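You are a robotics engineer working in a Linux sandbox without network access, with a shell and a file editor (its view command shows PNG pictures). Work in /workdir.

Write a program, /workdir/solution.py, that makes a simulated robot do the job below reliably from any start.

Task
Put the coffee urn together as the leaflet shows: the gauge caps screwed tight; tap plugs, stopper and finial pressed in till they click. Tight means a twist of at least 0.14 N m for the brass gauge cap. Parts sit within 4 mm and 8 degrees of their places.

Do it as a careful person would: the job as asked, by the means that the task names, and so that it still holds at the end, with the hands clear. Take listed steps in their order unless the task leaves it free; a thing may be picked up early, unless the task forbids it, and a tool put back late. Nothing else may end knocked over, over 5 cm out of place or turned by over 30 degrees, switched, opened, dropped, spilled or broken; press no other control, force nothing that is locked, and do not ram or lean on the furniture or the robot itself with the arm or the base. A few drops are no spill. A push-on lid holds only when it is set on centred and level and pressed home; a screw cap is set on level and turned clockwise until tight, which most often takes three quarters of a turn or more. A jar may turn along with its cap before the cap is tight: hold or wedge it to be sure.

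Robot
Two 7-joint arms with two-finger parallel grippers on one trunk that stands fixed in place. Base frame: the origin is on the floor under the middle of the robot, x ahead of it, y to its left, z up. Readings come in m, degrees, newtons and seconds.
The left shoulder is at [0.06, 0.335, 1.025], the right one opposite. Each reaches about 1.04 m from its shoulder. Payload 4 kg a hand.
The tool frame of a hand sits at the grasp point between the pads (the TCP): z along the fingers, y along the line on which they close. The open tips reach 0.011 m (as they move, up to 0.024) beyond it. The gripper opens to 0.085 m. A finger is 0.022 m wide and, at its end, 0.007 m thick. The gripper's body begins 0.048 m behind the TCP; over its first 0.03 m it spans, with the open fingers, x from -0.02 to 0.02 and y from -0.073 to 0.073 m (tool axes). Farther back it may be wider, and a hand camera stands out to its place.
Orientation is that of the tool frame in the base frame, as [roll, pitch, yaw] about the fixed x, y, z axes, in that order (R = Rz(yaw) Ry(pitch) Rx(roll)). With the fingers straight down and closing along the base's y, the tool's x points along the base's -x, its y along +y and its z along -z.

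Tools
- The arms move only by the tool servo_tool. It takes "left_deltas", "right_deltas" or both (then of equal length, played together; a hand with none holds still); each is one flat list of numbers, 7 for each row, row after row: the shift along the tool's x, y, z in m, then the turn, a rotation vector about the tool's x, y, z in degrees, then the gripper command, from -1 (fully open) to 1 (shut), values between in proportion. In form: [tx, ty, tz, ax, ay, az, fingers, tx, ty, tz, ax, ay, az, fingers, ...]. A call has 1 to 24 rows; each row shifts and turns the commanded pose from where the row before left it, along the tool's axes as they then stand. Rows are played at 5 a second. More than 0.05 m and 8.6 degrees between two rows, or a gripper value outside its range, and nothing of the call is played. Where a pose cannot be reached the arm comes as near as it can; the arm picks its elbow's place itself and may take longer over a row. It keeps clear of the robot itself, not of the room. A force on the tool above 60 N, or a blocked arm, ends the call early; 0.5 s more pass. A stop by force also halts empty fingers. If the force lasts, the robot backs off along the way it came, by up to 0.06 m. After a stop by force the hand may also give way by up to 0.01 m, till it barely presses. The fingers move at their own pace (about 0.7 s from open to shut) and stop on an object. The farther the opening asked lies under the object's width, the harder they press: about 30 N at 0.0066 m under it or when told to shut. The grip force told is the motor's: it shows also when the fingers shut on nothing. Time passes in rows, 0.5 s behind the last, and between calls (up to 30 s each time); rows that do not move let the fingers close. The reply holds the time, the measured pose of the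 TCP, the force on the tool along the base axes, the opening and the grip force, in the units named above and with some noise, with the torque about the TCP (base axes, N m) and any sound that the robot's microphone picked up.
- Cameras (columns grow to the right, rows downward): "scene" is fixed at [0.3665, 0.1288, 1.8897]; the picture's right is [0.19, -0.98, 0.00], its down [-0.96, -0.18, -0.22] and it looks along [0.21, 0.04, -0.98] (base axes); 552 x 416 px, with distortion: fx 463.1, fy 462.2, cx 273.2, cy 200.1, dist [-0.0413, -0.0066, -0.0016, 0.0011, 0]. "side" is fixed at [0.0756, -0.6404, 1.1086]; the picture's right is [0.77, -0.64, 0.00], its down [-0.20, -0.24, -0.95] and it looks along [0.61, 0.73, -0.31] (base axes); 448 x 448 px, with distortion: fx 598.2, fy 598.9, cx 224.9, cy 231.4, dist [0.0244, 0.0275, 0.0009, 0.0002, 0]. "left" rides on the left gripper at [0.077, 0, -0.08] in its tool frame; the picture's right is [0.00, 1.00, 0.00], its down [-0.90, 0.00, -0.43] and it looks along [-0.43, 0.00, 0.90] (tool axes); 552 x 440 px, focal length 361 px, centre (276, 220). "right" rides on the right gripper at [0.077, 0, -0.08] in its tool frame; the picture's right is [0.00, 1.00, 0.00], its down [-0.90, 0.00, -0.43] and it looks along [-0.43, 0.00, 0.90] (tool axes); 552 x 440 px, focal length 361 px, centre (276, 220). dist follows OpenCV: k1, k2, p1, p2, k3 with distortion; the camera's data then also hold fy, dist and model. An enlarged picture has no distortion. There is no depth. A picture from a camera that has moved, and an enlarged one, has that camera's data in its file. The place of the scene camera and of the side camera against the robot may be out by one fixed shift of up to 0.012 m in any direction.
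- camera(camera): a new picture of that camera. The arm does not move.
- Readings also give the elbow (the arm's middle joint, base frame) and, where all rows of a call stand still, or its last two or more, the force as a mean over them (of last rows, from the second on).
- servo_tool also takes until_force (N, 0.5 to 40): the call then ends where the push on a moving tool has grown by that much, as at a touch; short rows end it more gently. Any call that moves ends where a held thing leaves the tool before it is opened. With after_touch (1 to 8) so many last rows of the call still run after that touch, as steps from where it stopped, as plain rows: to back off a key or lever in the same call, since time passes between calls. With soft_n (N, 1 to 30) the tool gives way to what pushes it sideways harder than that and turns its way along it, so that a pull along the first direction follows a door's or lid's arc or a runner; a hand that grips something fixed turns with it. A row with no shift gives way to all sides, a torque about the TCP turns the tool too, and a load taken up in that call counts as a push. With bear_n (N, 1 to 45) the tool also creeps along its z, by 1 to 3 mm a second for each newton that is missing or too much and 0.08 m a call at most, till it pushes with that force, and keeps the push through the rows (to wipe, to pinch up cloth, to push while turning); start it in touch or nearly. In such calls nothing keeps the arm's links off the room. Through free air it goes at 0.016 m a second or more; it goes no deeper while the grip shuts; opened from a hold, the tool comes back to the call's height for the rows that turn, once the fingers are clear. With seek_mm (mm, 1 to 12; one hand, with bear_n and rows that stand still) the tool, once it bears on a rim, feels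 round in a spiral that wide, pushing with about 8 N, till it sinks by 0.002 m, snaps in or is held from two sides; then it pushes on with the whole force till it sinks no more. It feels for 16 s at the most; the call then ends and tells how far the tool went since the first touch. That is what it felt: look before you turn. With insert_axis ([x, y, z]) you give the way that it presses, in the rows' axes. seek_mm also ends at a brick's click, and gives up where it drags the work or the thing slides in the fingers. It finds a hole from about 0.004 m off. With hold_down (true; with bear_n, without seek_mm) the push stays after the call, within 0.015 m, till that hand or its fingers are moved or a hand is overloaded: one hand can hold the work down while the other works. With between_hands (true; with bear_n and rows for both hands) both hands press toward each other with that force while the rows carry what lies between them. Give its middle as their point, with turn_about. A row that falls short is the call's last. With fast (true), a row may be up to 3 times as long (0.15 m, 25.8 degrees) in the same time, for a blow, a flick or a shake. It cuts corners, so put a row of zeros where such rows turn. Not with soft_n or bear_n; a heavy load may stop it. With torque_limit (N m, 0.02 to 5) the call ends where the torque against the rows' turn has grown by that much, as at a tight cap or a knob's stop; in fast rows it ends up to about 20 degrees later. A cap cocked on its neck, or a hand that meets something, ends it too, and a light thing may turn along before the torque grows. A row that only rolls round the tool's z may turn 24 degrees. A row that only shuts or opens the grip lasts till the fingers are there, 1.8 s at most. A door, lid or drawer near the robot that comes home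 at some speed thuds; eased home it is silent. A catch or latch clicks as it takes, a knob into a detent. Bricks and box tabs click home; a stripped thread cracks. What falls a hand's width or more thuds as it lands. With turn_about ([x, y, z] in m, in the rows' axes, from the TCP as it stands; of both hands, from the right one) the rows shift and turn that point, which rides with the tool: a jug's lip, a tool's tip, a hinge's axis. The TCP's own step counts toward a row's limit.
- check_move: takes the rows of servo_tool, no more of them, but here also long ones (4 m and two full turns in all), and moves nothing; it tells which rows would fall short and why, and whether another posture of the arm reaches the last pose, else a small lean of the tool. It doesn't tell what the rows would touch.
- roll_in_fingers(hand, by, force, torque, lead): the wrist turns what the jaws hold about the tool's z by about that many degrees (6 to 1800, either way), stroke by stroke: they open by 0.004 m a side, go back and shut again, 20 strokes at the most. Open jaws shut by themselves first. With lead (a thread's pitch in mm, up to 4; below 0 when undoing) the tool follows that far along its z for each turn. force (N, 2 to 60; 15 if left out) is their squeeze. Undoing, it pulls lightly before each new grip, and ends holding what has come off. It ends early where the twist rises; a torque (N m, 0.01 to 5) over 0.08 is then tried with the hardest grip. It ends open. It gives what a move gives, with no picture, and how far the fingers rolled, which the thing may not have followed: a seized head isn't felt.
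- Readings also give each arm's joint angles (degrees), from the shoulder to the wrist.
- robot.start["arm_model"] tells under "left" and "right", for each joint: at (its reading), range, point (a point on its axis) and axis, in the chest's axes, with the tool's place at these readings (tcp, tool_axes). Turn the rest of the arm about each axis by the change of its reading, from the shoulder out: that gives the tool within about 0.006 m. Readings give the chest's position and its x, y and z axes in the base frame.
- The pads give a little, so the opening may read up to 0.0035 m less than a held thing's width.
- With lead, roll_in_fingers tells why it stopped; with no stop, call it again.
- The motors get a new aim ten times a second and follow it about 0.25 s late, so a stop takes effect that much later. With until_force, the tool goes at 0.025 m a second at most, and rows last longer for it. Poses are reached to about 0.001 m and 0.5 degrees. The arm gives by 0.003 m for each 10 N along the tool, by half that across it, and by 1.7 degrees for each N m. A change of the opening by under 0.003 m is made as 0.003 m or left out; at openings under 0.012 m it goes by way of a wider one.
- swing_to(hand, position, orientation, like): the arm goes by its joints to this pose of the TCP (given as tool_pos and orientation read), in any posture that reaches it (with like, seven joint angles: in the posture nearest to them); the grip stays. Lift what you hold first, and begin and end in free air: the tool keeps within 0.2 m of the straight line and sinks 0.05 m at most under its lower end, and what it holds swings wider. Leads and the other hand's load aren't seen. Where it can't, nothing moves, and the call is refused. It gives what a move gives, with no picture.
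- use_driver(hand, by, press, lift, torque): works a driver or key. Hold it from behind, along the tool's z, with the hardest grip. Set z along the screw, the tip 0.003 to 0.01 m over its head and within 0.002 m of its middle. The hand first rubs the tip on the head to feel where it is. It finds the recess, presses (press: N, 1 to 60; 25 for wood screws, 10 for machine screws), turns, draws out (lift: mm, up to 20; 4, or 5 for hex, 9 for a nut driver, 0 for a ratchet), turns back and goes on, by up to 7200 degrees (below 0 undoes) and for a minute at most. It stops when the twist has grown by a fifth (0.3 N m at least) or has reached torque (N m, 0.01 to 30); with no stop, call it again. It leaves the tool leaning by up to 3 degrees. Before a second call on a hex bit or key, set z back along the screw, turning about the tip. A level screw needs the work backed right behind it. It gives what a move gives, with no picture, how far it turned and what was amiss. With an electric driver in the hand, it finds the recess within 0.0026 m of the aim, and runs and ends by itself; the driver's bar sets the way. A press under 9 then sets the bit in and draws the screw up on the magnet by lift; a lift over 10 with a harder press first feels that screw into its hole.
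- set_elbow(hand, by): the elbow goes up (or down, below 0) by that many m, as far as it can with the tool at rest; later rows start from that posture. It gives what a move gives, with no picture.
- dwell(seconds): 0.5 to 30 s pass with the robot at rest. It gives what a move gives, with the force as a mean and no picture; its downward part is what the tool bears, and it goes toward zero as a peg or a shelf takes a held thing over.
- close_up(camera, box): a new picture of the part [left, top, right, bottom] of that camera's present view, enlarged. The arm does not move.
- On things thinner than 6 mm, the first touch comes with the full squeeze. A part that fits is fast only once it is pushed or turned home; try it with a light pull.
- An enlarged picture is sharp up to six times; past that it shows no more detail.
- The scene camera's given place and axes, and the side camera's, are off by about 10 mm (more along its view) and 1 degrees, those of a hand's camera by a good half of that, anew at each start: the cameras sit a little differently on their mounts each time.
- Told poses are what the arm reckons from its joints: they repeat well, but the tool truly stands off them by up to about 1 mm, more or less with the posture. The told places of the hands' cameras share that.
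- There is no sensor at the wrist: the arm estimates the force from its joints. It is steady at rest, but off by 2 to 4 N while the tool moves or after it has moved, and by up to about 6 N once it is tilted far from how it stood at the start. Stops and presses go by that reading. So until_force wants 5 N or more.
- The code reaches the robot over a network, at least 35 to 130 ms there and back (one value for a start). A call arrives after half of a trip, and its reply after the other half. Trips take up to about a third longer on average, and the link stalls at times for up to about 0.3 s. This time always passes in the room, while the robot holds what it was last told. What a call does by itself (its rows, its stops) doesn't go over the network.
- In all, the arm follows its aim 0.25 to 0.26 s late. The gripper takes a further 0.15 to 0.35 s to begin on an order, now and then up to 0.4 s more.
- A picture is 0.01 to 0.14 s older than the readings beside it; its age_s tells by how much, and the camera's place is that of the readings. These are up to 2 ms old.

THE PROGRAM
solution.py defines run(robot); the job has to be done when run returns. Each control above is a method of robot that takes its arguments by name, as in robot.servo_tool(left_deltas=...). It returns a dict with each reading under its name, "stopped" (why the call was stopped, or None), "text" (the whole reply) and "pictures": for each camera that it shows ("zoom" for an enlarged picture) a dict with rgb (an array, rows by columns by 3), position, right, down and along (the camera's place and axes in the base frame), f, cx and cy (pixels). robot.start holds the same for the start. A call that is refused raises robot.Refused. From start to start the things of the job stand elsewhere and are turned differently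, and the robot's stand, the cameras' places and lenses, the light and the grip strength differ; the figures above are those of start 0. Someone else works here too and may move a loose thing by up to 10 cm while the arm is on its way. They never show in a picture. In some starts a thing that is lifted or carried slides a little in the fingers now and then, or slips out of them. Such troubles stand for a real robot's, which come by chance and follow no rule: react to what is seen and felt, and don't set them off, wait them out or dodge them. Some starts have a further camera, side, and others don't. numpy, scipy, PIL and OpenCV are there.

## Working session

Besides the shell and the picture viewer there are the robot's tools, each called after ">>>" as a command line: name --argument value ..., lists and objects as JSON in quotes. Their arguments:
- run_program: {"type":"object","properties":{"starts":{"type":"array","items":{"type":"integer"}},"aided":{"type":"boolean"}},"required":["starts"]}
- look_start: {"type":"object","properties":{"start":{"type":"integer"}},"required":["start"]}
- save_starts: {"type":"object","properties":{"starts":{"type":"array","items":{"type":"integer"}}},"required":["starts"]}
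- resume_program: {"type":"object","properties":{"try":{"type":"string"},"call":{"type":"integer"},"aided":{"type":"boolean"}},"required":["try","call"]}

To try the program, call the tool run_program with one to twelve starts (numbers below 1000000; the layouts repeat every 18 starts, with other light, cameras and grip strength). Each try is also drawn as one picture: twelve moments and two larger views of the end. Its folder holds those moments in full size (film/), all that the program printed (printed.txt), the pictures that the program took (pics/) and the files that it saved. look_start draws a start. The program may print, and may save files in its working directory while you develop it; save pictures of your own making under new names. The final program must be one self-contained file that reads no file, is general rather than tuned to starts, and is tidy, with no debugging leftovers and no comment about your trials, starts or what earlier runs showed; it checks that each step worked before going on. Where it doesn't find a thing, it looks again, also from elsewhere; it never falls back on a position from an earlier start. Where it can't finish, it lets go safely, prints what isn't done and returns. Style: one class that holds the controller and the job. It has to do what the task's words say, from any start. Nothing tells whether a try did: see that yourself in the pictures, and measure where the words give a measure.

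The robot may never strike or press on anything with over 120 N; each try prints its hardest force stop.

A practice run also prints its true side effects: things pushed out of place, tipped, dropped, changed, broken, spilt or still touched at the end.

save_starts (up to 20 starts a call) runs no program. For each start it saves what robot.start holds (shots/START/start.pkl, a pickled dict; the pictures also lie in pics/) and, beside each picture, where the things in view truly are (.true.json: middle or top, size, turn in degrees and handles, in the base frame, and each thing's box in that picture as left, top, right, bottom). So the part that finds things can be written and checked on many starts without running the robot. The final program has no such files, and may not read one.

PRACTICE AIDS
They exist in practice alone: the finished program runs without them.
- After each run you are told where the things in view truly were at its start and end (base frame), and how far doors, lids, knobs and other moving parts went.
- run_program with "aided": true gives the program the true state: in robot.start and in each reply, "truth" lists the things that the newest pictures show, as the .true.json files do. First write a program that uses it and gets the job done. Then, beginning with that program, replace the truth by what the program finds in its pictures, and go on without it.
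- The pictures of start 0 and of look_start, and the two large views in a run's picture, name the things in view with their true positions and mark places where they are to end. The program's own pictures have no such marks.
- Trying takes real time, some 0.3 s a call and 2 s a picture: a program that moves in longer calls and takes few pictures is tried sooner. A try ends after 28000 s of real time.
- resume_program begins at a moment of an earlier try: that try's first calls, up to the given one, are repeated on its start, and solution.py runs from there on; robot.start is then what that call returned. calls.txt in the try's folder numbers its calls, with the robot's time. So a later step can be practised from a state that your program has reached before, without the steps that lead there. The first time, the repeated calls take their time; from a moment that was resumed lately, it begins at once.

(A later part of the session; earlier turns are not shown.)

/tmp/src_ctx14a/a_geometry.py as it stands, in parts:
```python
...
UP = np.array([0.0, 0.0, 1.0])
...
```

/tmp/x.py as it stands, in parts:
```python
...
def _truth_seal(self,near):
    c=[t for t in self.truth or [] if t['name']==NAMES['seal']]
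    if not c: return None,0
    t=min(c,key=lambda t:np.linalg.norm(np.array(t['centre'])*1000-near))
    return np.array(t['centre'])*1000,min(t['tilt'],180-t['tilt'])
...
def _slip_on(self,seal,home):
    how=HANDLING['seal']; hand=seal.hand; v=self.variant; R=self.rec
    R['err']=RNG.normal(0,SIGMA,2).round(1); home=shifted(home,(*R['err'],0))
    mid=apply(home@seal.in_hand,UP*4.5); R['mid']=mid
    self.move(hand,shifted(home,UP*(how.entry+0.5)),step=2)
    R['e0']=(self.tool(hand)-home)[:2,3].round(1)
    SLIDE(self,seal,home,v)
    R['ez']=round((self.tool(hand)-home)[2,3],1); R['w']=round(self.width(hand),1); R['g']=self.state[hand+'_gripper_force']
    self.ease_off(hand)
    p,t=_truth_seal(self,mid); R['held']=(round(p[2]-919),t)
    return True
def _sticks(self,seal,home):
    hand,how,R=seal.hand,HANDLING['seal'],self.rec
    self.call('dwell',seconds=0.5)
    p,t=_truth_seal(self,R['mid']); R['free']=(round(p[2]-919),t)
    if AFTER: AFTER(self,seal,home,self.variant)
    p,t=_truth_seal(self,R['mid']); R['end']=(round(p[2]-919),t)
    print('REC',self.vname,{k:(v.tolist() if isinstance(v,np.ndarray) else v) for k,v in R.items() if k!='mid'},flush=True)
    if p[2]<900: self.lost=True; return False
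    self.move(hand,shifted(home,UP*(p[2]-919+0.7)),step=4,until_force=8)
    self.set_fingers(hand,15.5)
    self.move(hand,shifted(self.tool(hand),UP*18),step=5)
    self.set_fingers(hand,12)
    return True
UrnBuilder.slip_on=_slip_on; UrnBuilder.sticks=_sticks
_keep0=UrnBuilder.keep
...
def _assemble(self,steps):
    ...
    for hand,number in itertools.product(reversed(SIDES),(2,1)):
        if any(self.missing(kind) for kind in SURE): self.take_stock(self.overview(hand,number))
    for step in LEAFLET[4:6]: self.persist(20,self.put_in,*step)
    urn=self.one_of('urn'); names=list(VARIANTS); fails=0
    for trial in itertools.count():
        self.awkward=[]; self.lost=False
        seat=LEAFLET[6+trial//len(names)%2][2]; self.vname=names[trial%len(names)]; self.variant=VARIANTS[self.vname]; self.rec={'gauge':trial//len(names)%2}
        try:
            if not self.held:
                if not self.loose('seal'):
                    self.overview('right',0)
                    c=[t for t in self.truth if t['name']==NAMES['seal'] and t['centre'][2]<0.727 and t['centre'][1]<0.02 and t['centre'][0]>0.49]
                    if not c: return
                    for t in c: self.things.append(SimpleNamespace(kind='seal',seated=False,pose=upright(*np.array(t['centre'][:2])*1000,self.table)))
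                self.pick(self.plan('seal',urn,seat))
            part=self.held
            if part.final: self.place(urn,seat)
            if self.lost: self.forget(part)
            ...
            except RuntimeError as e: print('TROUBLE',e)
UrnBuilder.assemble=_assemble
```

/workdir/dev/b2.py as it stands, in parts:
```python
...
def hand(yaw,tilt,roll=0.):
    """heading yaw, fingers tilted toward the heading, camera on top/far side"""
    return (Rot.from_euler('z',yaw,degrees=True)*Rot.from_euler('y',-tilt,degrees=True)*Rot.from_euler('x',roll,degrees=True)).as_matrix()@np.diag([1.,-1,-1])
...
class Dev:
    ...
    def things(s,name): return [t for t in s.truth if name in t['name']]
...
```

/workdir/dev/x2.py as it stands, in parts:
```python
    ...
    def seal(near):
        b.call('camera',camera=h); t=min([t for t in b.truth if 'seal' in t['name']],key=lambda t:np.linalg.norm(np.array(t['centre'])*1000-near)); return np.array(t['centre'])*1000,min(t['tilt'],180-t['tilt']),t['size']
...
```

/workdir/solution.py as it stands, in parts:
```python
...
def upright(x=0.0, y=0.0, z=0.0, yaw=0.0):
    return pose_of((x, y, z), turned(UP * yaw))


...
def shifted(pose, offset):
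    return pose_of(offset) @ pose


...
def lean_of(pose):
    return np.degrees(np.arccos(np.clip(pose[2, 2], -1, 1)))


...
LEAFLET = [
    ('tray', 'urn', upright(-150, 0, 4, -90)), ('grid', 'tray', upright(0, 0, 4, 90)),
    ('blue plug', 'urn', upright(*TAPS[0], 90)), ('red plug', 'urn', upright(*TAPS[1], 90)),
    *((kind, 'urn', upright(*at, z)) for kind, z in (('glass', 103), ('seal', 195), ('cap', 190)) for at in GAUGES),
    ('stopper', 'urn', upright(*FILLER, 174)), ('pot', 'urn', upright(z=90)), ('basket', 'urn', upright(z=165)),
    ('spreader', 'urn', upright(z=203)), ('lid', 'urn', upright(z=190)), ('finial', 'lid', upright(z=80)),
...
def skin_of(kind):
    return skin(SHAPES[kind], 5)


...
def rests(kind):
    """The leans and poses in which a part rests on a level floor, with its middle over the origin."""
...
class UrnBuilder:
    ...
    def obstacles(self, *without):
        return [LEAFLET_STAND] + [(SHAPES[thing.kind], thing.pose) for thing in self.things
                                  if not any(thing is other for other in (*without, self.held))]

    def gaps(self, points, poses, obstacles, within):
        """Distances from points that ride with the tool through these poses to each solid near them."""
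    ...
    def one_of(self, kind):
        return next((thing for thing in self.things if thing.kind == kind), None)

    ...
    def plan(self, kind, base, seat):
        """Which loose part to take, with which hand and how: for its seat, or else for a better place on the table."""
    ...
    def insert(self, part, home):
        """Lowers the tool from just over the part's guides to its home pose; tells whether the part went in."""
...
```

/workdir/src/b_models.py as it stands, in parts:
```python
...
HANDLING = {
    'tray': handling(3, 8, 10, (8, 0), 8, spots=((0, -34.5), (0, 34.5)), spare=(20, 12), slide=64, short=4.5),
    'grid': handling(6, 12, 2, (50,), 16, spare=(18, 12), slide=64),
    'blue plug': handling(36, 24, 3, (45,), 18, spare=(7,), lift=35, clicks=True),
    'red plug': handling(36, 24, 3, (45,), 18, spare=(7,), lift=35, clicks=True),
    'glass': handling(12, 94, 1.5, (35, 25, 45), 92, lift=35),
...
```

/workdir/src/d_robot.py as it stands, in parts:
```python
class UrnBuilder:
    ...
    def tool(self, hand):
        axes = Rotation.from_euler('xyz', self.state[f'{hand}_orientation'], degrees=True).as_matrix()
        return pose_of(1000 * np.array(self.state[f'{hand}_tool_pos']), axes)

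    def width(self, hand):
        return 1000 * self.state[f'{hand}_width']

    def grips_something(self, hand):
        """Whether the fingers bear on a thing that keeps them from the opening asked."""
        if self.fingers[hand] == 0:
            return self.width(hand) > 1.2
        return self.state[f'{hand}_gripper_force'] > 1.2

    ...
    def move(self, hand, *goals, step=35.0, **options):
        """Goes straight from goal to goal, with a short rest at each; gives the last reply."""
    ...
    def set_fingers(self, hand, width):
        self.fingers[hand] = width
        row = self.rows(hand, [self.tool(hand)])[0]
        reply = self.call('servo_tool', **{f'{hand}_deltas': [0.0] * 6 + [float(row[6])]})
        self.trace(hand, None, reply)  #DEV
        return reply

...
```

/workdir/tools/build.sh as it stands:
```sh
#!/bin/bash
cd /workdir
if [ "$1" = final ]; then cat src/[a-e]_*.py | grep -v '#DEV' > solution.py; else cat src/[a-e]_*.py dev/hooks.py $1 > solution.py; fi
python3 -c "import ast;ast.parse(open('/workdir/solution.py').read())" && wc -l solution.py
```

```bash
cd /workdir; sed -n '1,/def call/p' src/d_robot.py; sed -n '/def swing/,$p' src/d_robot.py
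```

```text
class UrnBuilder:
    """Drives both arms and puts the coffee urn together."""

    def __init__(self, robot):
        self.robot = robot
        self.state = robot.start
        self.fingers = {hand: 85.0 for hand in SIDES}
        self.mounts = {hand: inverse(self.tool(hand)) @ self.told_camera(robot.start['pictures'][hand])
                       for hand in SIDES}
        self.aims = {hand: None for hand in SIDES}
        self.whites = {}
        self.table = TABLE.z
        self.things = []
        self.last_seen = dict.fromkeys(SHAPES, MIDDLE)
        self.fallen = set()
        self.held = None
        self.clicked = False
        self.awkward = []

    # ------------------------------------------------------------ arms

    def call(self, control, **arguments):
    def swing(self, hand, pose, like=EASY_POSTURE):
        angles = Rotation.from_matrix(pose[:3, :3]).as_euler('xyz', degrees=True)
        self.call('swing_to', hand=hand, position=(pose[:3, 3] / 1000).tolist(), orientation=angles.tolist(), like=like)
        self.aims[hand] = None
        self.trace(hand, pose, self.state, 'swing')  #DEV

    def overhead(self, hand, pose):
        """The pose raised above everything on the table."""
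        return self.within_reach(hand, shifted(pose, UP * max(FREE_HEIGHT - pose[2, 3], 0)))

    def within_reach(self, hand, pose):
        """The pose, drawn in level toward the shoulder as far as the arm's length asks."""
        wrist = apply(pose, (0, 0, -310)) - SHOULDERS[hand]
        room = np.sqrt(max(705 ** 2 - wrist[2] ** 2, 1)) / np.hypot(*wrist[:2])
        return shifted(pose, wrist * (1, 1, 0) * min(room - 1, 0))

    def park(self, hand):
        """Takes the hand out of the way and unwinds its arm."""
        if self.tool(hand)[2, 3] < FREE_HEIGHT - 15:
            self.move(hand, self.overhead(hand, self.tool(hand)))
        self.swing(hand, pose_of((470, 70 + 340 * SIDES[hand], FREE_HEIGHT), hand_axes(0, 25)))

    # ------------------------------------------------------------ keeping clear

    def obstacles(self, *without):
        return [LEAFLET_STAND] + [(SHAPES[thing.kind], thing.pose) for thing in self.things
                                  if not any(thing is other for other in (*without, self.held))]

    def gaps(self, points, poses, obstacles, within):
        """Distances from points that ride with the tool through these poses to each solid near them."""
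        points = np.vstack([apply(pose, points) for pose in poses])
        heights = points[:, 2].copy()
        over_table = heights.min() - self.table - 0.5
        gaps = [within if over_table > 0 else over_table]
        for form, pose in obstacles:
            low = points[heights < apply(pose, form.corners)[:, 2].max() + within]
            gaps += gaps_to(form, apply(inverse(pose), low), within)
        return np.array(gaps)

    def strain(self, hand, poses):
        """A cost for poses near the ends of the arm's reach, turned far from its line, or like some that failed."""
        cost = 0.0
        for pose in poses:
            wrist, tcp = apply(pose, [(0, 0, -310), (0, 0, 0)]) - SHOULDERS[hand]
            span, facing = np.linalg.norm(wrist), np.cross(pose[:3, 1], -UP)
            aside = np.degrees(np.arctan2(np.cross(tcp, facing)[2], tcp[:2] @ facing[:2]))
            if not (275 if self.held else 285) < span < 712 or abs(aside) > 160:
                return np.inf
            cost = max(cost, (aside / 35) ** 2 + max(span - 660, 350 - span, 0) / 12)
        failures = [gap_between(poses[-1], pose) for other, pose in self.awkward if other == hand]
        return cost + 15 * sum(distance < 80 and angle < 20 for distance, angle in failures)

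    def load(self):
        """Points of the held part in the tool frame, with the room that it takes if it swings down by its rim."""
        points = apply(self.held.in_hand, skin_of(self.held.kind))
        swings = (0, 25, 50) if self.held.kind in HELD_BY_RIM else (0,)
        return np.vstack([points @ turned((swing * np.sign(points[:, 1].mean()), 0, 0)).T for swing in swings])

    def relief(self):
        """For each 5 mm square of the floor, the height above which a hand or its load passes safely."""
        unseen = [skin_of(kind)[:, 2].max() for kind in SURE if self.missing(kind)]
        heights = np.full((400, 400), self.table + max([30.0, *unseen]))
        for thing in self.things:
            if thing is not self.held:
                points = apply(thing.pose, skin_of(thing.kind))
                np.maximum.at(heights, squares(points), points[:, 2])
        return cv2.dilate(heights, cv2.getStructuringElement(cv2.MORPH_ELLIPSE, (9, 9))) + 20

    def low_way(self, start, goal, points):
        """Poses that lead round the things in the way to a goal near the table, if there is room for that."""
        drop = start[2, 3] - goal[2, 3]
        if not 0 < drop < 40 or any(self.missing(kind) for kind in SURE):
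            return None
        level = shifted(goal, UP * min(drop, 16))
        for share in (0.25, 0.5, 0.75, 1):
            corner = shifted(level, (start - goal)[:3, 3] * (0, share, 0))
            poses = between(start, corner, 12) + between(corner, level, 12)
            if self.gaps(points, poses, self.obstacles(), 12).min() > 11:
                return [corner, level, goal]
        return None

    def way_to(self, hand, goal):
        """Poses that lead to the goal over the things in the way; a load stays as low as they allow."""
        start, points = self.tool(hand), hand_skin(round(max(self.width(hand), self.fingers[hand])))
        stations, relief = [start, *between(start, goal, 30, 12)], self.relief()
        lowest = np.array([pose[2, 3] for pose in stations])
        if self.held:
            points = np.r_[points, self.load()]
            lowest[1:-1] = lowest.min()
            if way := self.low_way(start, goal, points):
                return way
        for _ in range(2):
            clouds = [apply(pose, points) - UP * pose[2, 3] for pose in stations]
            needs = np.pad([(relief[squares(cloud)] - cloud[:, 2]).max() for cloud in clouds], 1)
            heights = np.max([needs[:-2], needs[1:-1], needs[2:], lowest], axis=0)
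            heights = np.minimum(np.maximum.accumulate(heights), np.maximum.accumulate(heights[::-1])[::-1])
            stations = [self.within_reach(hand, shifted(pose, UP * (height - pose[2, 3])))
                        for pose, height in zip(stations, heights)]
        places = np.array([pose[:3, 3] for pose in (start, *stations, goal)])
        bends = np.linalg.norm(np.diff(places, 2, axis=0), axis=1) > 4
        steps = np.linalg.norm(places[1:-1, None] - places[[0, -1]], axis=2).min(1) > 2
        return list(itertools.compress(stations, bends & steps)) + [goal]

    def travel(self, hand, goal):
        """Brings the hand to the goal, in another posture of the arm if the present one does not get there."""
        other = 'left' if hand == 'right' else 'right'
        if (self.tool(other)[1, 3] - 70) * SIDES[other] < 300 or self.tool(other)[2, 3] < FREE_HEIGHT - 50:
            self.park(other)
        self.awkward.append((hand, goal))
        for attempt in range(3):
            if attempt == 1:
                self.park(hand)
            if attempt == 2:
                self.swing(hand, self.overhead(hand, goal))
            goals = self.way_to(hand, goal)
            if self.can_follow(hand, goals):
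                self.awkward.pop()
                return self.go(hand, *goals)
        raise RuntimeError(f'the {hand} arm cannot reach its goal')

    def can_follow(self, hand, goals):
        reply = self.call('check_move', **{f'{hand}_deltas': self.rows(hand, goals).ravel().tolist()})
        if 'every row' not in reply['text']: self.note('check', reply['text'])  #DEV
        return 'every row is in reach' in reply['text']

    # ------------------------------------------------------------ looking

    @staticmethod
    def told_camera(picture):
        left, _, right = np.linalg.svd(np.array([picture['right'], picture['down'], picture['along']]).T)
        return pose_of(1000 * np.array(picture['position']), left @ right)

    def look(self, hand, box=None):
        """A picture of the hand's camera, or of a box of its view, ready for fitting shapes."""
        if box is None:
            picture = self.call('camera', camera=hand)['pictures'][hand]
        else:
            picture = self.call('close_up', camera=hand, box=box)['pictures']['zoom']
        rgb = np.asarray(picture['rgb'])
        if hand not in self.whites:
            values = rgb.reshape(-1, 3).astype(np.float32)
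            light = values.mean(1)
            plain = (np.ptp(values, axis=1) < 0.3 * light) & (light > np.percentile(light, 40))
            self.whites[hand] = np.median(values[plain], 0)
        view = SimpleNamespace(hand=hand, f=picture['f'], centre=np.array([picture['cx'], picture['cy']]),
                               tool=self.tool(hand), mount=self.mounts[hand],
                               gripper=gripper_shape(self.width(hand))[0], **developed(rgb, self.whites[hand]))
        self.keep(view)  #DEV
        return view

    def look_closer(self, view, points):
        """An enlarged picture of the part of the view in which these points lie."""
        places = pixels(view, np.eye(4), points)
        size = np.array(view.rgb.shape[1::-1])
        half = size / 2 * np.clip(((np.ptp(places, axis=0) + 24) / size).max(), 0.25, 1)
        middle = np.clip((places.min(0) + places.max(0)) / 2, half, size - half)
        return self.look(view.hand, [int(edge) for edge in (*middle - half, *middle + half)])

    def look_from(self, hand, pose):
        self.fingers[hand] = self.fingers[hand] if self.held else 85.0
        self.travel(hand, pose)
        return self.look(hand)

    def stance(self, hand, eye, heading, tilt):
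        """The tool's pose that puts the camera at the eye point."""
        axes = hand_axes(heading, tilt)
        return self.within_reach(hand, pose_of(eye - axes @ self.mounts[hand][:3, 3], axes))

    def viewpoints(self, hand):
        return [self.stance(hand, (x, MIDDLE + y * SIDES[hand], self.table + z), heading * SIDES[hand], tilt)
                for x, y, z, heading, tilt in VIEWPOINTS]

    def overview(self, hand, number=0):
        """A picture of the hand's half of the table; each number is another viewpoint."""
        return self.look_from(hand, self.viewpoints(hand)[number])

    def view_of_urn(self, hand, aside=15, tilt=40, beside=0):
        """A near picture of the urn, from so many degrees off the arm's line to it, and aimed so far beside it."""
        middle = apply(self.one_of('urn').pose, (-50, beside, 150))
        heading = np.degrees(np.arctan2(*(middle - SHOULDERS[hand])[1::-1])) + aside * SIDES[hand]
        eye = middle - 270 * hand_axes(heading, tilt) @ self.mounts[hand][:3, 2]
        return self.look_from(hand, self.stance(hand, eye, heading, tilt))

    def calibrate_camera(self, hand):
        """Finds how the camera sits on its mount, first by the fingers, then by the urn seen from four places."""
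        view = self.overview(hand, 1)
        self.mounts[hand] = view.mount = inverse(find_fingers([view], self.width(hand))) @ view.tool @ view.mount
        if self.one_of('urn') is None:
            self.things.append(SimpleNamespace(kind='urn', seated=True, pose=self.find_urn(view)))
        urn = self.one_of('urn')
        views = [self.view_of_urn(hand, *where) for where in ((-55, 35, 0), (0, 42, 70), (0, 42, -70), (50, 38, 0))]
        for depths in ((-6, -3, 0, 3, 6), (0,)):
            urns = [max((self.settle(view, urn, shifted(urn.pose, UP * depth), 5) for depth in depths),
                        key=lambda fit: fit[1]) for view in views]
            fingers = find_fingers([*views, view], self.width(hand))
            self.mounts[hand], urn.pose, error = calibrate(views, [fit[0] for fit in urns], fingers)
            self.note('calibrated', hand, [fit[1] for fit in urns], error, urn.pose[:3, 3], yaw_of(urn.pose))  #DEV
            for each in views:
                each.mount = self.mounts[hand]
        self.table = urn.pose[2, 3]
        if error > 0.8:
            raise RuntimeError(f'the {hand} camera does not see the urn clearly')

    def one_of(self, kind):
        return next((thing for thing in self.things if thing.kind == kind), None)

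    def find_urn(self, view):
        """The urn's pose, wherever it stands in the view."""
        anchors = [upright(x, y, self.table, yaw) for x in range(600, 861, 65) for y in range(-85, 306, 65)
                   for yaw in range(-40, 41, 8)]
        urn = self.one_of('urn') or SimpleNamespace(kind='urn')
        fits = [self.settle(view, urn, shifted(pose, UP * depth), 8)
                for _, pose in scan(view, URN, anchors, grid((33, 33, 0), 5), 5)[:4] for depth in (-6, 0, 6)]
        pose, quality = max(fits, key=lambda fit: fit[1])
        self.note('urn', pose[:3, 3], quality)  #DEV
        if quality < 0.3:
            raise RuntimeError('the urn is not to be seen')
        return pose

    def in_front_of(self, view, thing):
        """All that may hide a thing in the view."""
        load = [(SHAPES[self.held.kind], view.tool @ self.held.in_hand)] if self.held else []
        return self.obstacles(thing) + load

    def settle(self, view, thing, pose, reach, pivot=None, by_colour=True):
        """The pose of a thing at rest that lies within reach of a guess, and how well the picture bears it out."""
        bearing, others = pose_of(rotation=pose[:3, :3]), self.in_front_of(view, thing)
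        form = warped(SHAPES[thing.kind], bearing)
        if not by_colour:
            form = altered(form, spots=form.spots[:0])
        if thing.kind == 'urn':
            turn, middle, spreads = 0.4 * reach * (reach > 3), (-50, 0, 170), [2, 2, 1, 0.3, 0.3, 0.5]
        else:
            turn, middle = min(reach * swing_of(thing.kind, pose), 12), middle_of(thing.kind)
            spreads = [2, 2, 0.4, 0, 0, turn]
        pivot = apply(bearing, middle if pivot is None else pivot)
        level = home_in(view, form, pose_of(pose[:3, 3]), (reach, reach, 0), max(reach / 5, 0.8), (0, 0, turn),
                        others, pivot)
        level = refine([view], form, level, spreads, others, pivot)
        quality = likeness(view, form, level, others)
        self.mark(view, SHAPES[thing.kind], level @ bearing, others, quality)  #DEV
        return level @ bearing, quality

    def follow(self, view, thing, reach):
        """A loose thing's pose near where it was, and its likeness; zero if it fits better farther off."""
        pose, quality = self.settle(view, thing, thing.pose, reach)
        if quality < 1.4 * SURE[thing.kind] and thing.kind in (*WIDE, 'rack'):
            for _, far in scan(view, SHAPES[thing.kind], [pose], grid((100, 100, 0), 3), 3, self.obstacles(thing)):
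                if gap_between(far, pose)[0] > 5 and self.settle(view, thing, far, 4)[1] > quality + 0.08:
                    return pose, 0.0
        return pose, quality

    def rack_places(self, kind):
        rack = self.one_of('rack')
        return [rack.pose @ upright(0, y, RACK_FEET[kind]) for y, owner in RACK_HOLES.items() if rack and owner == kind]

    def candidates(self, view, kind):
        """Likely poses of a loose thing that stands upright in its hole or on the table, the best first."""
        form = SHAPES[kind]
        if kind in RACK_FEET:
            shifts, others = grid((1, 1, 0), 1), self.obstacles()
            found = [(tint(view, form, place, shifts, others).max(), place) for place in self.rack_places(kind)]
            return best_first(found)
        tiles = np.array([(x + 30, y + 30, self.table) for x in range(*TABLE.x, 60) for y in range(*TABLE.y, 60)])
        tiles = tiles[framed(view, pixels(view, np.eye(4), tiles), -25)]
        step, yaws = 4.5 if kind in (*WIDE, 'rack') else 2.5, np.arange(-90, 90, 6.5) if kind in OBLONG else [0]
        anchors = [upright(*tile, yaw) for tile in tiles for yaw in yaws]
        return scan(view, form, anchors, grid((32, 32, 0), step), step, peaks=2)

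    def vacant(self, kind, pose):
        """Whether no known thing stands where a thing with this pose would."""
        points = apply(pose, skin_of(kind))
        others = [thing for thing in self.things if not (thing.kind == 'rack' and kind in RACK_FEET)]
        return all(np.hypot(*(thing.pose - pose)[:2, 3]) > 10
                   and min(gaps_to(SHAPES[thing.kind], apply(inverse(thing.pose), points), 1), default=1) > -1.4
                   for thing in others if thing is not self.held)

    def missing(self, kind):
        return COUNTS[kind] - sum(thing.kind == kind for thing in self.things)

    def take_stock(self, view):
        """Forgets loose things that have left their places, and searches for the missing ones that have not fallen."""
        for thing in [thing for thing in self.things if not thing.seated and thing is not self.held]:
            if share_in_sight(view, SHAPES[thing.kind], thing.pose, self.obstacles(thing)) > 0.5:
                quality = self.follow(view, thing, 2)[1]
                if quality < 0.6 * SURE[thing.kind]:
                    quality = self.follow(self.look_closer(view, apply(thing.pose, skin_of(thing.kind))), thing, 3)[1]
                if quality < 0.6 * SURE[thing.kind]:
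                    self.note('gone', thing.kind, quality)  #DEV
                    self.forget(thing)
        for kind in [kind for kind in SURE if self.missing(kind) and kind not in self.fallen]:
            tried = []
            for score, pose in self.candidates(view, kind):
                if not self.missing(kind) or len(tried) > 5 or score < 0.08:
                    break
                if all(gap_between(pose, other)[0] > 8 for other in tried) and self.vacant(kind, pose):
                    tried.append(pose)
                    self.confirm(view, kind, pose)

    def confirm(self, view, kind, guess):
        """Enters a candidate among the known things if a closer look bears it out."""
        thing, reach = SimpleNamespace(kind=kind, seated=False), 1.6 if kind in RACK_FEET else 4.5
        pose, rough = self.settle(view, thing, guess, reach)
        if rough < 0.6 * SURE[kind] or share_in_sight(view, SHAPES[kind], pose, self.obstacles()) < 0.4:
            return
        close = self.look_closer(view, apply(pose, skin_of(kind)))
        thing.pose, quality = self.settle(close, thing, guess if kind in RACK_FEET else pose, reach)
        bars = [self.settle(close, SimpleNamespace(kind=rival), pose, reach)[1] + lead
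                for rival, lead in RIVALS.get(kind, ())]
        self.note('confirm', kind, thing.pose[:3, 3], rough, quality, bars, self.true(kind, thing.pose))  #DEV
        if quality > max([SURE[kind], *bars]):
            self.things.append(thing)

    def clues(self, view, kind):
        """Points at which the view shows something unknown that may be a part of this kind, the clearest first."""
        colour, radius, eye = FALLEN_SHAPES[kind].colour, radius_of(kind), eye_of(view)
        floor = np.stack(np.meshgrid(np.arange(*TABLE.x, 3.0), np.arange(*TABLE.y, 3.0), self.table), -1)[:, :, 0]
        signs = np.linalg.norm(edge_field(view, 4), axis=2) + 0.2 if colour == 'grey' else colour_mask(view, colour)
        cells = sample(signs, pixels(view, np.eye(4), floor)) > 0.5
        alike = [(form, pose) for form, pose in self.obstacles() if colour in ('grey', 'black', form.colour)
                 or (colour, form.colour) in (('brass', 'wood'), ('orange', 'brass'), ('green', 'greenish'))]
        cells[cells] = ~screened(floor[cells], eye, [(view.gripper, view.tool), LEAFLET_STAND, *alike], 3)
        weights, points = cv2.GaussianBlur(cells.astype(np.float32), (0, 0), radius / 6) * cells, []
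        while len(points) < 5 and weights.max() > 0.015:
            spot = floor.reshape(-1, 3)[weights.argmax()]
            weights[np.linalg.norm(floor - spot, axis=2) < radius + 15] = 0
            ray = np.linspace(spot, eye, 120)
            points.append(ray[min(screened(ray, eye, self.obstacles(), 0).sum() + int(min(radius, 25) / 5), 80)])
        return points

    def search_fallen(self, view, kind):
        """Searches for a part that may lie in any way: at the clues, where it seems to stand, and at its seat."""
        form, middle, radius = FALLEN_SHAPES[kind], middle_of(kind), radius_of(kind)
        if kind == 'glass' and any(self.search_hole(view, place) for place in self.rack_places(kind)):
            return
        poses = [pose for _, pose in self.candidates(view, kind)[:8] if self.vacant(kind, pose)][:1]
        poses += [shifted(self.one_of(base).pose @ seat, UP * 10) for part, base, seat in LEAFLET if part == kind]
        taken = [apply(thing.pose, middle) for thing in self.things if thing.kind == kind]
        step, reach, leads = search_step(kind), min(radius + 3, 36), []
        for point in [apply(pose, middle) for pose in poses] + self.clues(view, kind):
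            if (all(np.linalg.norm(point - other) > reach * 0.7 + 6 for other in taken)
                    and share_in_sight(view, form, pose_of(point - middle)) > 0.3):
                taken.append(point)
                region = point + grid((1, 1, 1), 1) * (radius + 10)
                close = self.look_closer(view, region)
                anchors = [pose_of(point - rotation @ middle, rotation) for rotation in orientations(kind)]
                guesses = scan(close, form, anchors, grid((reach, reach, 0), step), step)[:40]
                self.note('lead', kind, point, guesses and guesses[0][0], guesses and self.true(kind, guesses[0][1]))  #DEV
                if guesses and guesses[0][0] > 0.1:
                    leads.append(SimpleNamespace(close=close, region=region, guesses=guesses))
        for lead in sorted(leads, key=lambda lead: -lead.guesses[0][0])[:3]:
            if self.examine(view, kind, lead):
                break

    def search_seat(self, hand, kind, seat):
        """Searches for a part that has dropped into its seat, or stands close by it."""
        self.fingers[hand] = 85.0
        self.travel(hand, self.stance(hand, (*seat[:2, 3], self.table + 470), 0, 35))
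        part = SimpleNamespace(kind=kind, seated=False, pose=seat)
        self.things.append(part)
        part.pose, quality = self.inspect(hand, part)
        if quality < max(SURE[kind], 1.25 * SURE_SEATED):
            self.forget(part)

    def search_hole(self, view, place):
        """Searches for a glass that has dropped back into a hole of the rack and may lean there."""
        form, others = altered(SHAPES['glass'], colour='green'), self.obstacles()
        if not self.vacant('glass', place) or share_in_sight(view, form, place, others) < 0.4:
            return False
        close = self.look_closer(view, apply(place, [*circle(104, 35), (0, 0, 0)]))
        anchors = [nudged(place, np.r_[0, 0, 0, turn], UP * 10) for turn in grid((16, 16, 0), 1.5)]
        for score, pose in scan(close, form, anchors, grid((1, 1, 0), 1), 1.5, others)[:1]:
            self.note('hole', score, lean_of(pose), self.true('glass', pose))  #DEV
            if score > 0.09:
                self.things.append(SimpleNamespace(kind='glass', seated=False, pose=pose))
                return True
        return False

    def examine(self, view, kind, lead):
        """Looks at a lead from a second viewpoint; enters the part among the known things if both views bear it out."""
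        form, guess = FALLEN_SHAPES[kind], lead.guesses[0][1]

        def worth(stance):
            other = altered(view, tool=stance)
            rays = np.array([eye_of(view), eye_of(other)]) - guess[:3, 3]
            spread = np.linalg.norm(np.cross(*rays)) / np.linalg.norm(rays, axis=1).prod()
            return share_in_sight(other, form, guess, self.obstacles()) * min(spread, 0.4)

        def merit(fit):
            return plausibility(views, kind, fit, NO_SHIFT, 1, self.table)[0] + 0.15 * self.could_rest(kind, fit)

        second = self.look_from(view.hand, max(self.viewpoints(view.hand), key=worth))
        views = lead.close, self.look_closer(second, lead.region)
        pose = max(fit_freely(views, kind, lead.guesses, self.table), key=merit)
        qualities = [likeness(each, form, pose, self.obstacles())
                     * min(1, 2.5 * share_in_sight(each, form, pose, self.obstacles())) for each in views]
        for each, quality in zip(views, qualities): self.mark(each, form, pose, self.obstacles(), quality)  #DEV
        pose = self.brought_to_rest(kind, pose, eye_of(view))
        self.note('examined', kind, apply(pose, middle_of(kind)), lean_of(pose), qualities, self.could_rest(kind, pose), self.true(kind, pose))  #DEV
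        sure = SURE_FALLEN[kind]
        found = np.mean(qualities) > sure and min(qualities) > 0.6 * sure and self.could_rest(kind, pose)
        if found:
            self.things.append(SimpleNamespace(kind=kind, seated=False, pose=pose))
        return found

    def brought_to_rest(self, kind, pose, eye):
        """A measured pose, set right where it is near a lean at which the part rests, or near its floor."""
        lean = min((0, *LEANS.get(kind, ())), key=lambda lean: abs(lean - lean_of(pose)))
        if abs(lean - lean_of(pose)) < 1 + np.degrees(1 / radius_of(kind)):
            axis = np.cross(UP, pose[:3, 2]) @ pose[:3, :3]
            turn = axis / (np.linalg.norm(axis) + 1e-9) * (lean - lean_of(pose))
            pose = nudged(pose, np.r_[0, 0, 0, turn], middle_of(kind))
        holes = [place for place in self.rack_places(kind) if gap_between(place, pose)[0] < 12 and lean_of(pose) < 20]
        height = apply(pose, skin_of(kind))[:, 2].min() - (holes[0][2, 3] if holes else self.table)
        sight = apply(pose, middle_of(kind)) - eye
        if -5 < height < 2.5 or holes and height < 2.5:
            return shifted(pose, -sight / sight[2] * height)
        for raised in (shifted(pose, sight / sight[2] * rise) for rise in np.arange(0, 4.1, 0.5)):
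            if self.gaps(skin_of(kind), [raised], self.obstacles(), 1).min() > -0.3:
                return raised
        return pose

    def could_rest(self, kind, pose):
        """Whether a part with this pose would touch the table or a known thing, and lie inside of neither."""
        points, middle = apply(pose, skin_of(kind)), apply(pose, middle_of(kind))
        gaps = [points[:, 2].min() - self.table]
        for thing in self.things:
            gap = min(gaps_to(SHAPES[thing.kind], apply(inverse(thing.pose), points), 6), default=6)
            if thing.kind == kind and np.linalg.norm(apply(thing.pose, middle_of(kind)) - middle) < 8:
                return False
            gaps.append(max(gap, 0) if thing.kind == 'rack' and kind in RACK_FEET and lean_of(pose) < 25 else gap)
        return -5 < min(gaps) < 6

    def carry_along(self, base, pose):
        """Enters a thing's new pose; what sits on the urn goes along with it."""
        change = pose @ inverse(base.pose)
        for thing in [thing for thing in self.things if thing.seated] if base.kind == 'urn' else [base]:
            thing.pose = change @ thing.pose

    def forget(self, thing, fallen=False):
        if fallen:
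            self.fallen.add(thing.kind)
        self.last_seen[thing.kind] = thing.pose[1, 3]
        self.things = [other for other in self.things if other is not thing]
```

```bash
cd /workdir; tools/build.sh final >/dev/null; cp solution.py /tmp/solfin.py; nproc; cat > /tmp/gridmap.py <<'E'
import sys,time,importlib.util,numpy as np
from multiprocessing import Pool
sys.path.insert(0,'/tmp')
import solfin as S
from types import SimpleNamespace as N
def make():
    b=object.__new__(S.UrnBuilder); b.table=720; b.held=None; b.awkward=[]; b.last_seen={}; b.fallen=set()
    urn=N(kind='urn',seated=True,pose=S.upright(717,110,720)); b.things=[urn]
    for kind,base,seat in S.LEAFLET[:6]:
        b.things.append(N(kind=kind,seated=True,pose=b.one_of(base).pose@seat))
    for k,x,y in (('pot',770,292),('basket',727,444),('spreader',555,441),('lid',877,-220),('finial',714,-48),('cap',534,-146),('cap',518,-198),('stopper',572,-203)):
        b.things.append(N(kind=k,seated=False,pose=S.upright(x,y,720)))
    b.things.append(N(kind='rack',seated=False,pose=S.upright(643,-120,720,5)))
    return b
def one(a):
    x,y,mode=a
    b=make(); z=738
    pose=S.upright(x,y,z) if mode<0 else S.upright(x,y,z,mode)@S.rests('seal')[2][1]
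    part=N(kind='seal',seated=False,pose=pose)
    if b.gaps(S.skin_of('seal'),[S.shifted(pose,S.UP*0.6)],b.obstacles(),1).min()<-0.3: return a,'in',0
    b.things.append(part); t=time.process_time()
    try:
        p=b.plan('seal',b.one_of('urn'),S.LEAFLET[6][2]); r=f"{p.hand[0]}{'F' if p.final else 'n'}{int(180-S.lean_of(p.way[0]))}"
    except RuntimeError: r='--'
    return a,r,time.process_time()-t
if __name__=='__main__':
    xs=(545,556,567,578,589); ys=(55,70,85,98,110)
    jobs=[(x,y,m) for m in (-1,0,45,90) for x in xs for y in ys]
    with Pool(6) as p: R={a:(r,t) for a,r,t in p.map(one,jobs,1)}
    for m in (-1,0,45,90):
        print('mode',m,ys)
        for x in xs: print(x,' '.join(f'{R[x,y,m][0]:>5}({R[x,y,m][1]:3.0f})' for y in ys))
E
OMP_NUM_THREADS=1 timeout 560 python3 /tmp/gridmap.py
```

```text
2
```

```bash
cd /workdir; pkill -f gridmap; python3 - <<'E'
s=open('/tmp/gridmap.py').read()
s=s[:s.index("if __name__")]+'''if __name__=='__main__':
    jobs=[(x,y,m) for (x,y) in ((547,70),(567,70),(587,70),(567,95),(587,108),(547,108),(570,55)) for m in (-1,0,45,90)]
    with Pool(2) as p:
        for a,r,t in p.imap(one,jobs): print(a,r,round(t),flush=True)
'''
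open('/tmp/gridmap.py','w').write(s)
E
OMP_NUM_THREADS=1 timeout 500 python3 /tmp/gridmap.py
```

```text
(547, 70, -1) lF21 9
(547, 70, 0) rF14 4
(547, 70, 45) lF14 2
(547, 70, 90) rn46 25
(567, 70, -1) rF40 10
(567, 70, 0) ln30 13
(567, 70, 45) rn60 14
(567, 70, 90) rn60 17
(587, 70, -1) -- 36
(587, 70, 0) rn60 19
(587, 70, 45) rn61 22
(587, 70, 90) rn46 26
(567, 95, -1) -- 35
(567, 95, 0) rn60 43
(567, 95, 45) -- 38
(567, 95, 90) rn60 43
(587, 108, -1) in 0
(587, 108, 0) -- 48
(587, 108, 45) in 0
(587, 108, 90) in 0
(547, 108, -1) in 0
(547, 108, 0) rF14 4
(547, 108, 45) rn61 27
(547, 108, 90) in 0
(570, 55, -1) rF30 8
(570, 55, 0) rn46 28
(570, 55, 45) lF21 2
(570, 55, 90) lF14 5
```

```bash
cd /workdir; cat > /tmp/v4.py <<'E'
EXP_TIME=850; SIGMA=0.3; KEEP=60; AFTER=None
VARIANTS={'b2':dict(open=16.5,back=2),'b5':dict(open=16.5,back=5)}
def SLIDE(self,seal,home,v):
    how,hand=HANDLING['seal'],seal.hand
    self.set_fingers(hand,v['open'])
    self.move(hand,shifted(home,UP*0.5),step=1.5,until_force=25)
E
python3 - <<'E'
s=open('/workdir/dev/seal_exp.py').read()
s=s.replace("home=shifted(home,(*R['err'],0))","home=shifted(home,(*R['err']+(0.45,0.1),0))")
old=s[s.index("    if AFTER:"):s.index("UrnBuilder.slip_on=")]
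new='''    R['off']=(p-R['mid'])[:2].round().astype(int)
    opening=self.fingers[hand]; stuck=False
    if p[2]>=900 and R['free'][0]>1:
        self.move(hand,shifted(home,UP*10),step=4)
        self.set_fingers(hand,14.5)
        stuck=self.grips_something(hand) and self.width(hand)>14
        self.set_fingers(hand,opening)
        p,t=_truth_seal(self,R['mid']); R['end']=(round(p[2]-919),t); R['stuck']=stuck
    if p[2]>=900:
        back=np.cross(home[:3,1],UP)*(7-how.back)
        if stuck: self.move(hand,shifted(home,UP*5.5+back),step=4,until_force=8)
        else: self.move(hand,shifted(home,UP*(p[2]-919+0.7)),step=4,until_force=8)
        self.set_fingers(hand,15.5)
        self.move(hand,shifted(self.tool(hand),UP*18),step=5)
        self.set_fingers(hand,12)
        q,t=_truth_seal(self,R['mid'])
        if stuck: R['kept']=(self.grips_something(hand),round(q[2]-919),t); R['back']=back.round()
    print('REC',self.vname,{k:(v.tolist() if isinstance(v,(np.ndarray,np.floating)) else v) for k,v in R.items() if k!='mid'},flush=True)
    if p[2]<900: self.lost=True; return False
    return True
'''
s=s.replace(old,new)
s=s.replace("        try:\n            if not self.held:","        HANDLING['seal'].back=self.variant['back']\n        try:\n            if not self.held:")
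s=s.replace("UrnBuilder.assemble=_assemble","def _a(self,steps):\n    try: _assemble(self,steps)\n    finally: print('.\\n'*12)\nUrnBuilder.assemble=_a")
open('/workdir/dev/seal_exp2.py','w').write(s)
E
cat /tmp/v4.py dev/seal_exp2.py > /tmp/x.py; tools/build.sh /tmp/x.py; grep -n "def hand_axes" -A8 src/a_geometry.py;  grep -n "def downward" -A4 src/*.py
```

```text
2093 solution.py
74:def hand_axes(heading, tilt):
75-    """Fingers down and tilted toward the heading, with the camera on the far, upper side."""
76-    return turned(UP * heading) @ turned((0, -tilt, 0)) @ np.diag([1.0, -1.0, -1.0])
77-
78-
79-def downward(tool):
80-    """Whether the fingers point down and close about level, as they have to near the table."""
81-    return tool[2, 2] < -0.4 and abs(tool[2, 1]) < 0.35
82-
src/a_geometry.py:79:def downward(tool):
src/a_geometry.py-80-    """Whether the fingers point down and close about level, as they have to near the table."""
src/a_geometry.py-81-    return tool[2, 2] < -0.4 and abs(tool[2, 1]) < 0.35
src/a_geometry.py-82-
src/a_geometry.py-83-
```

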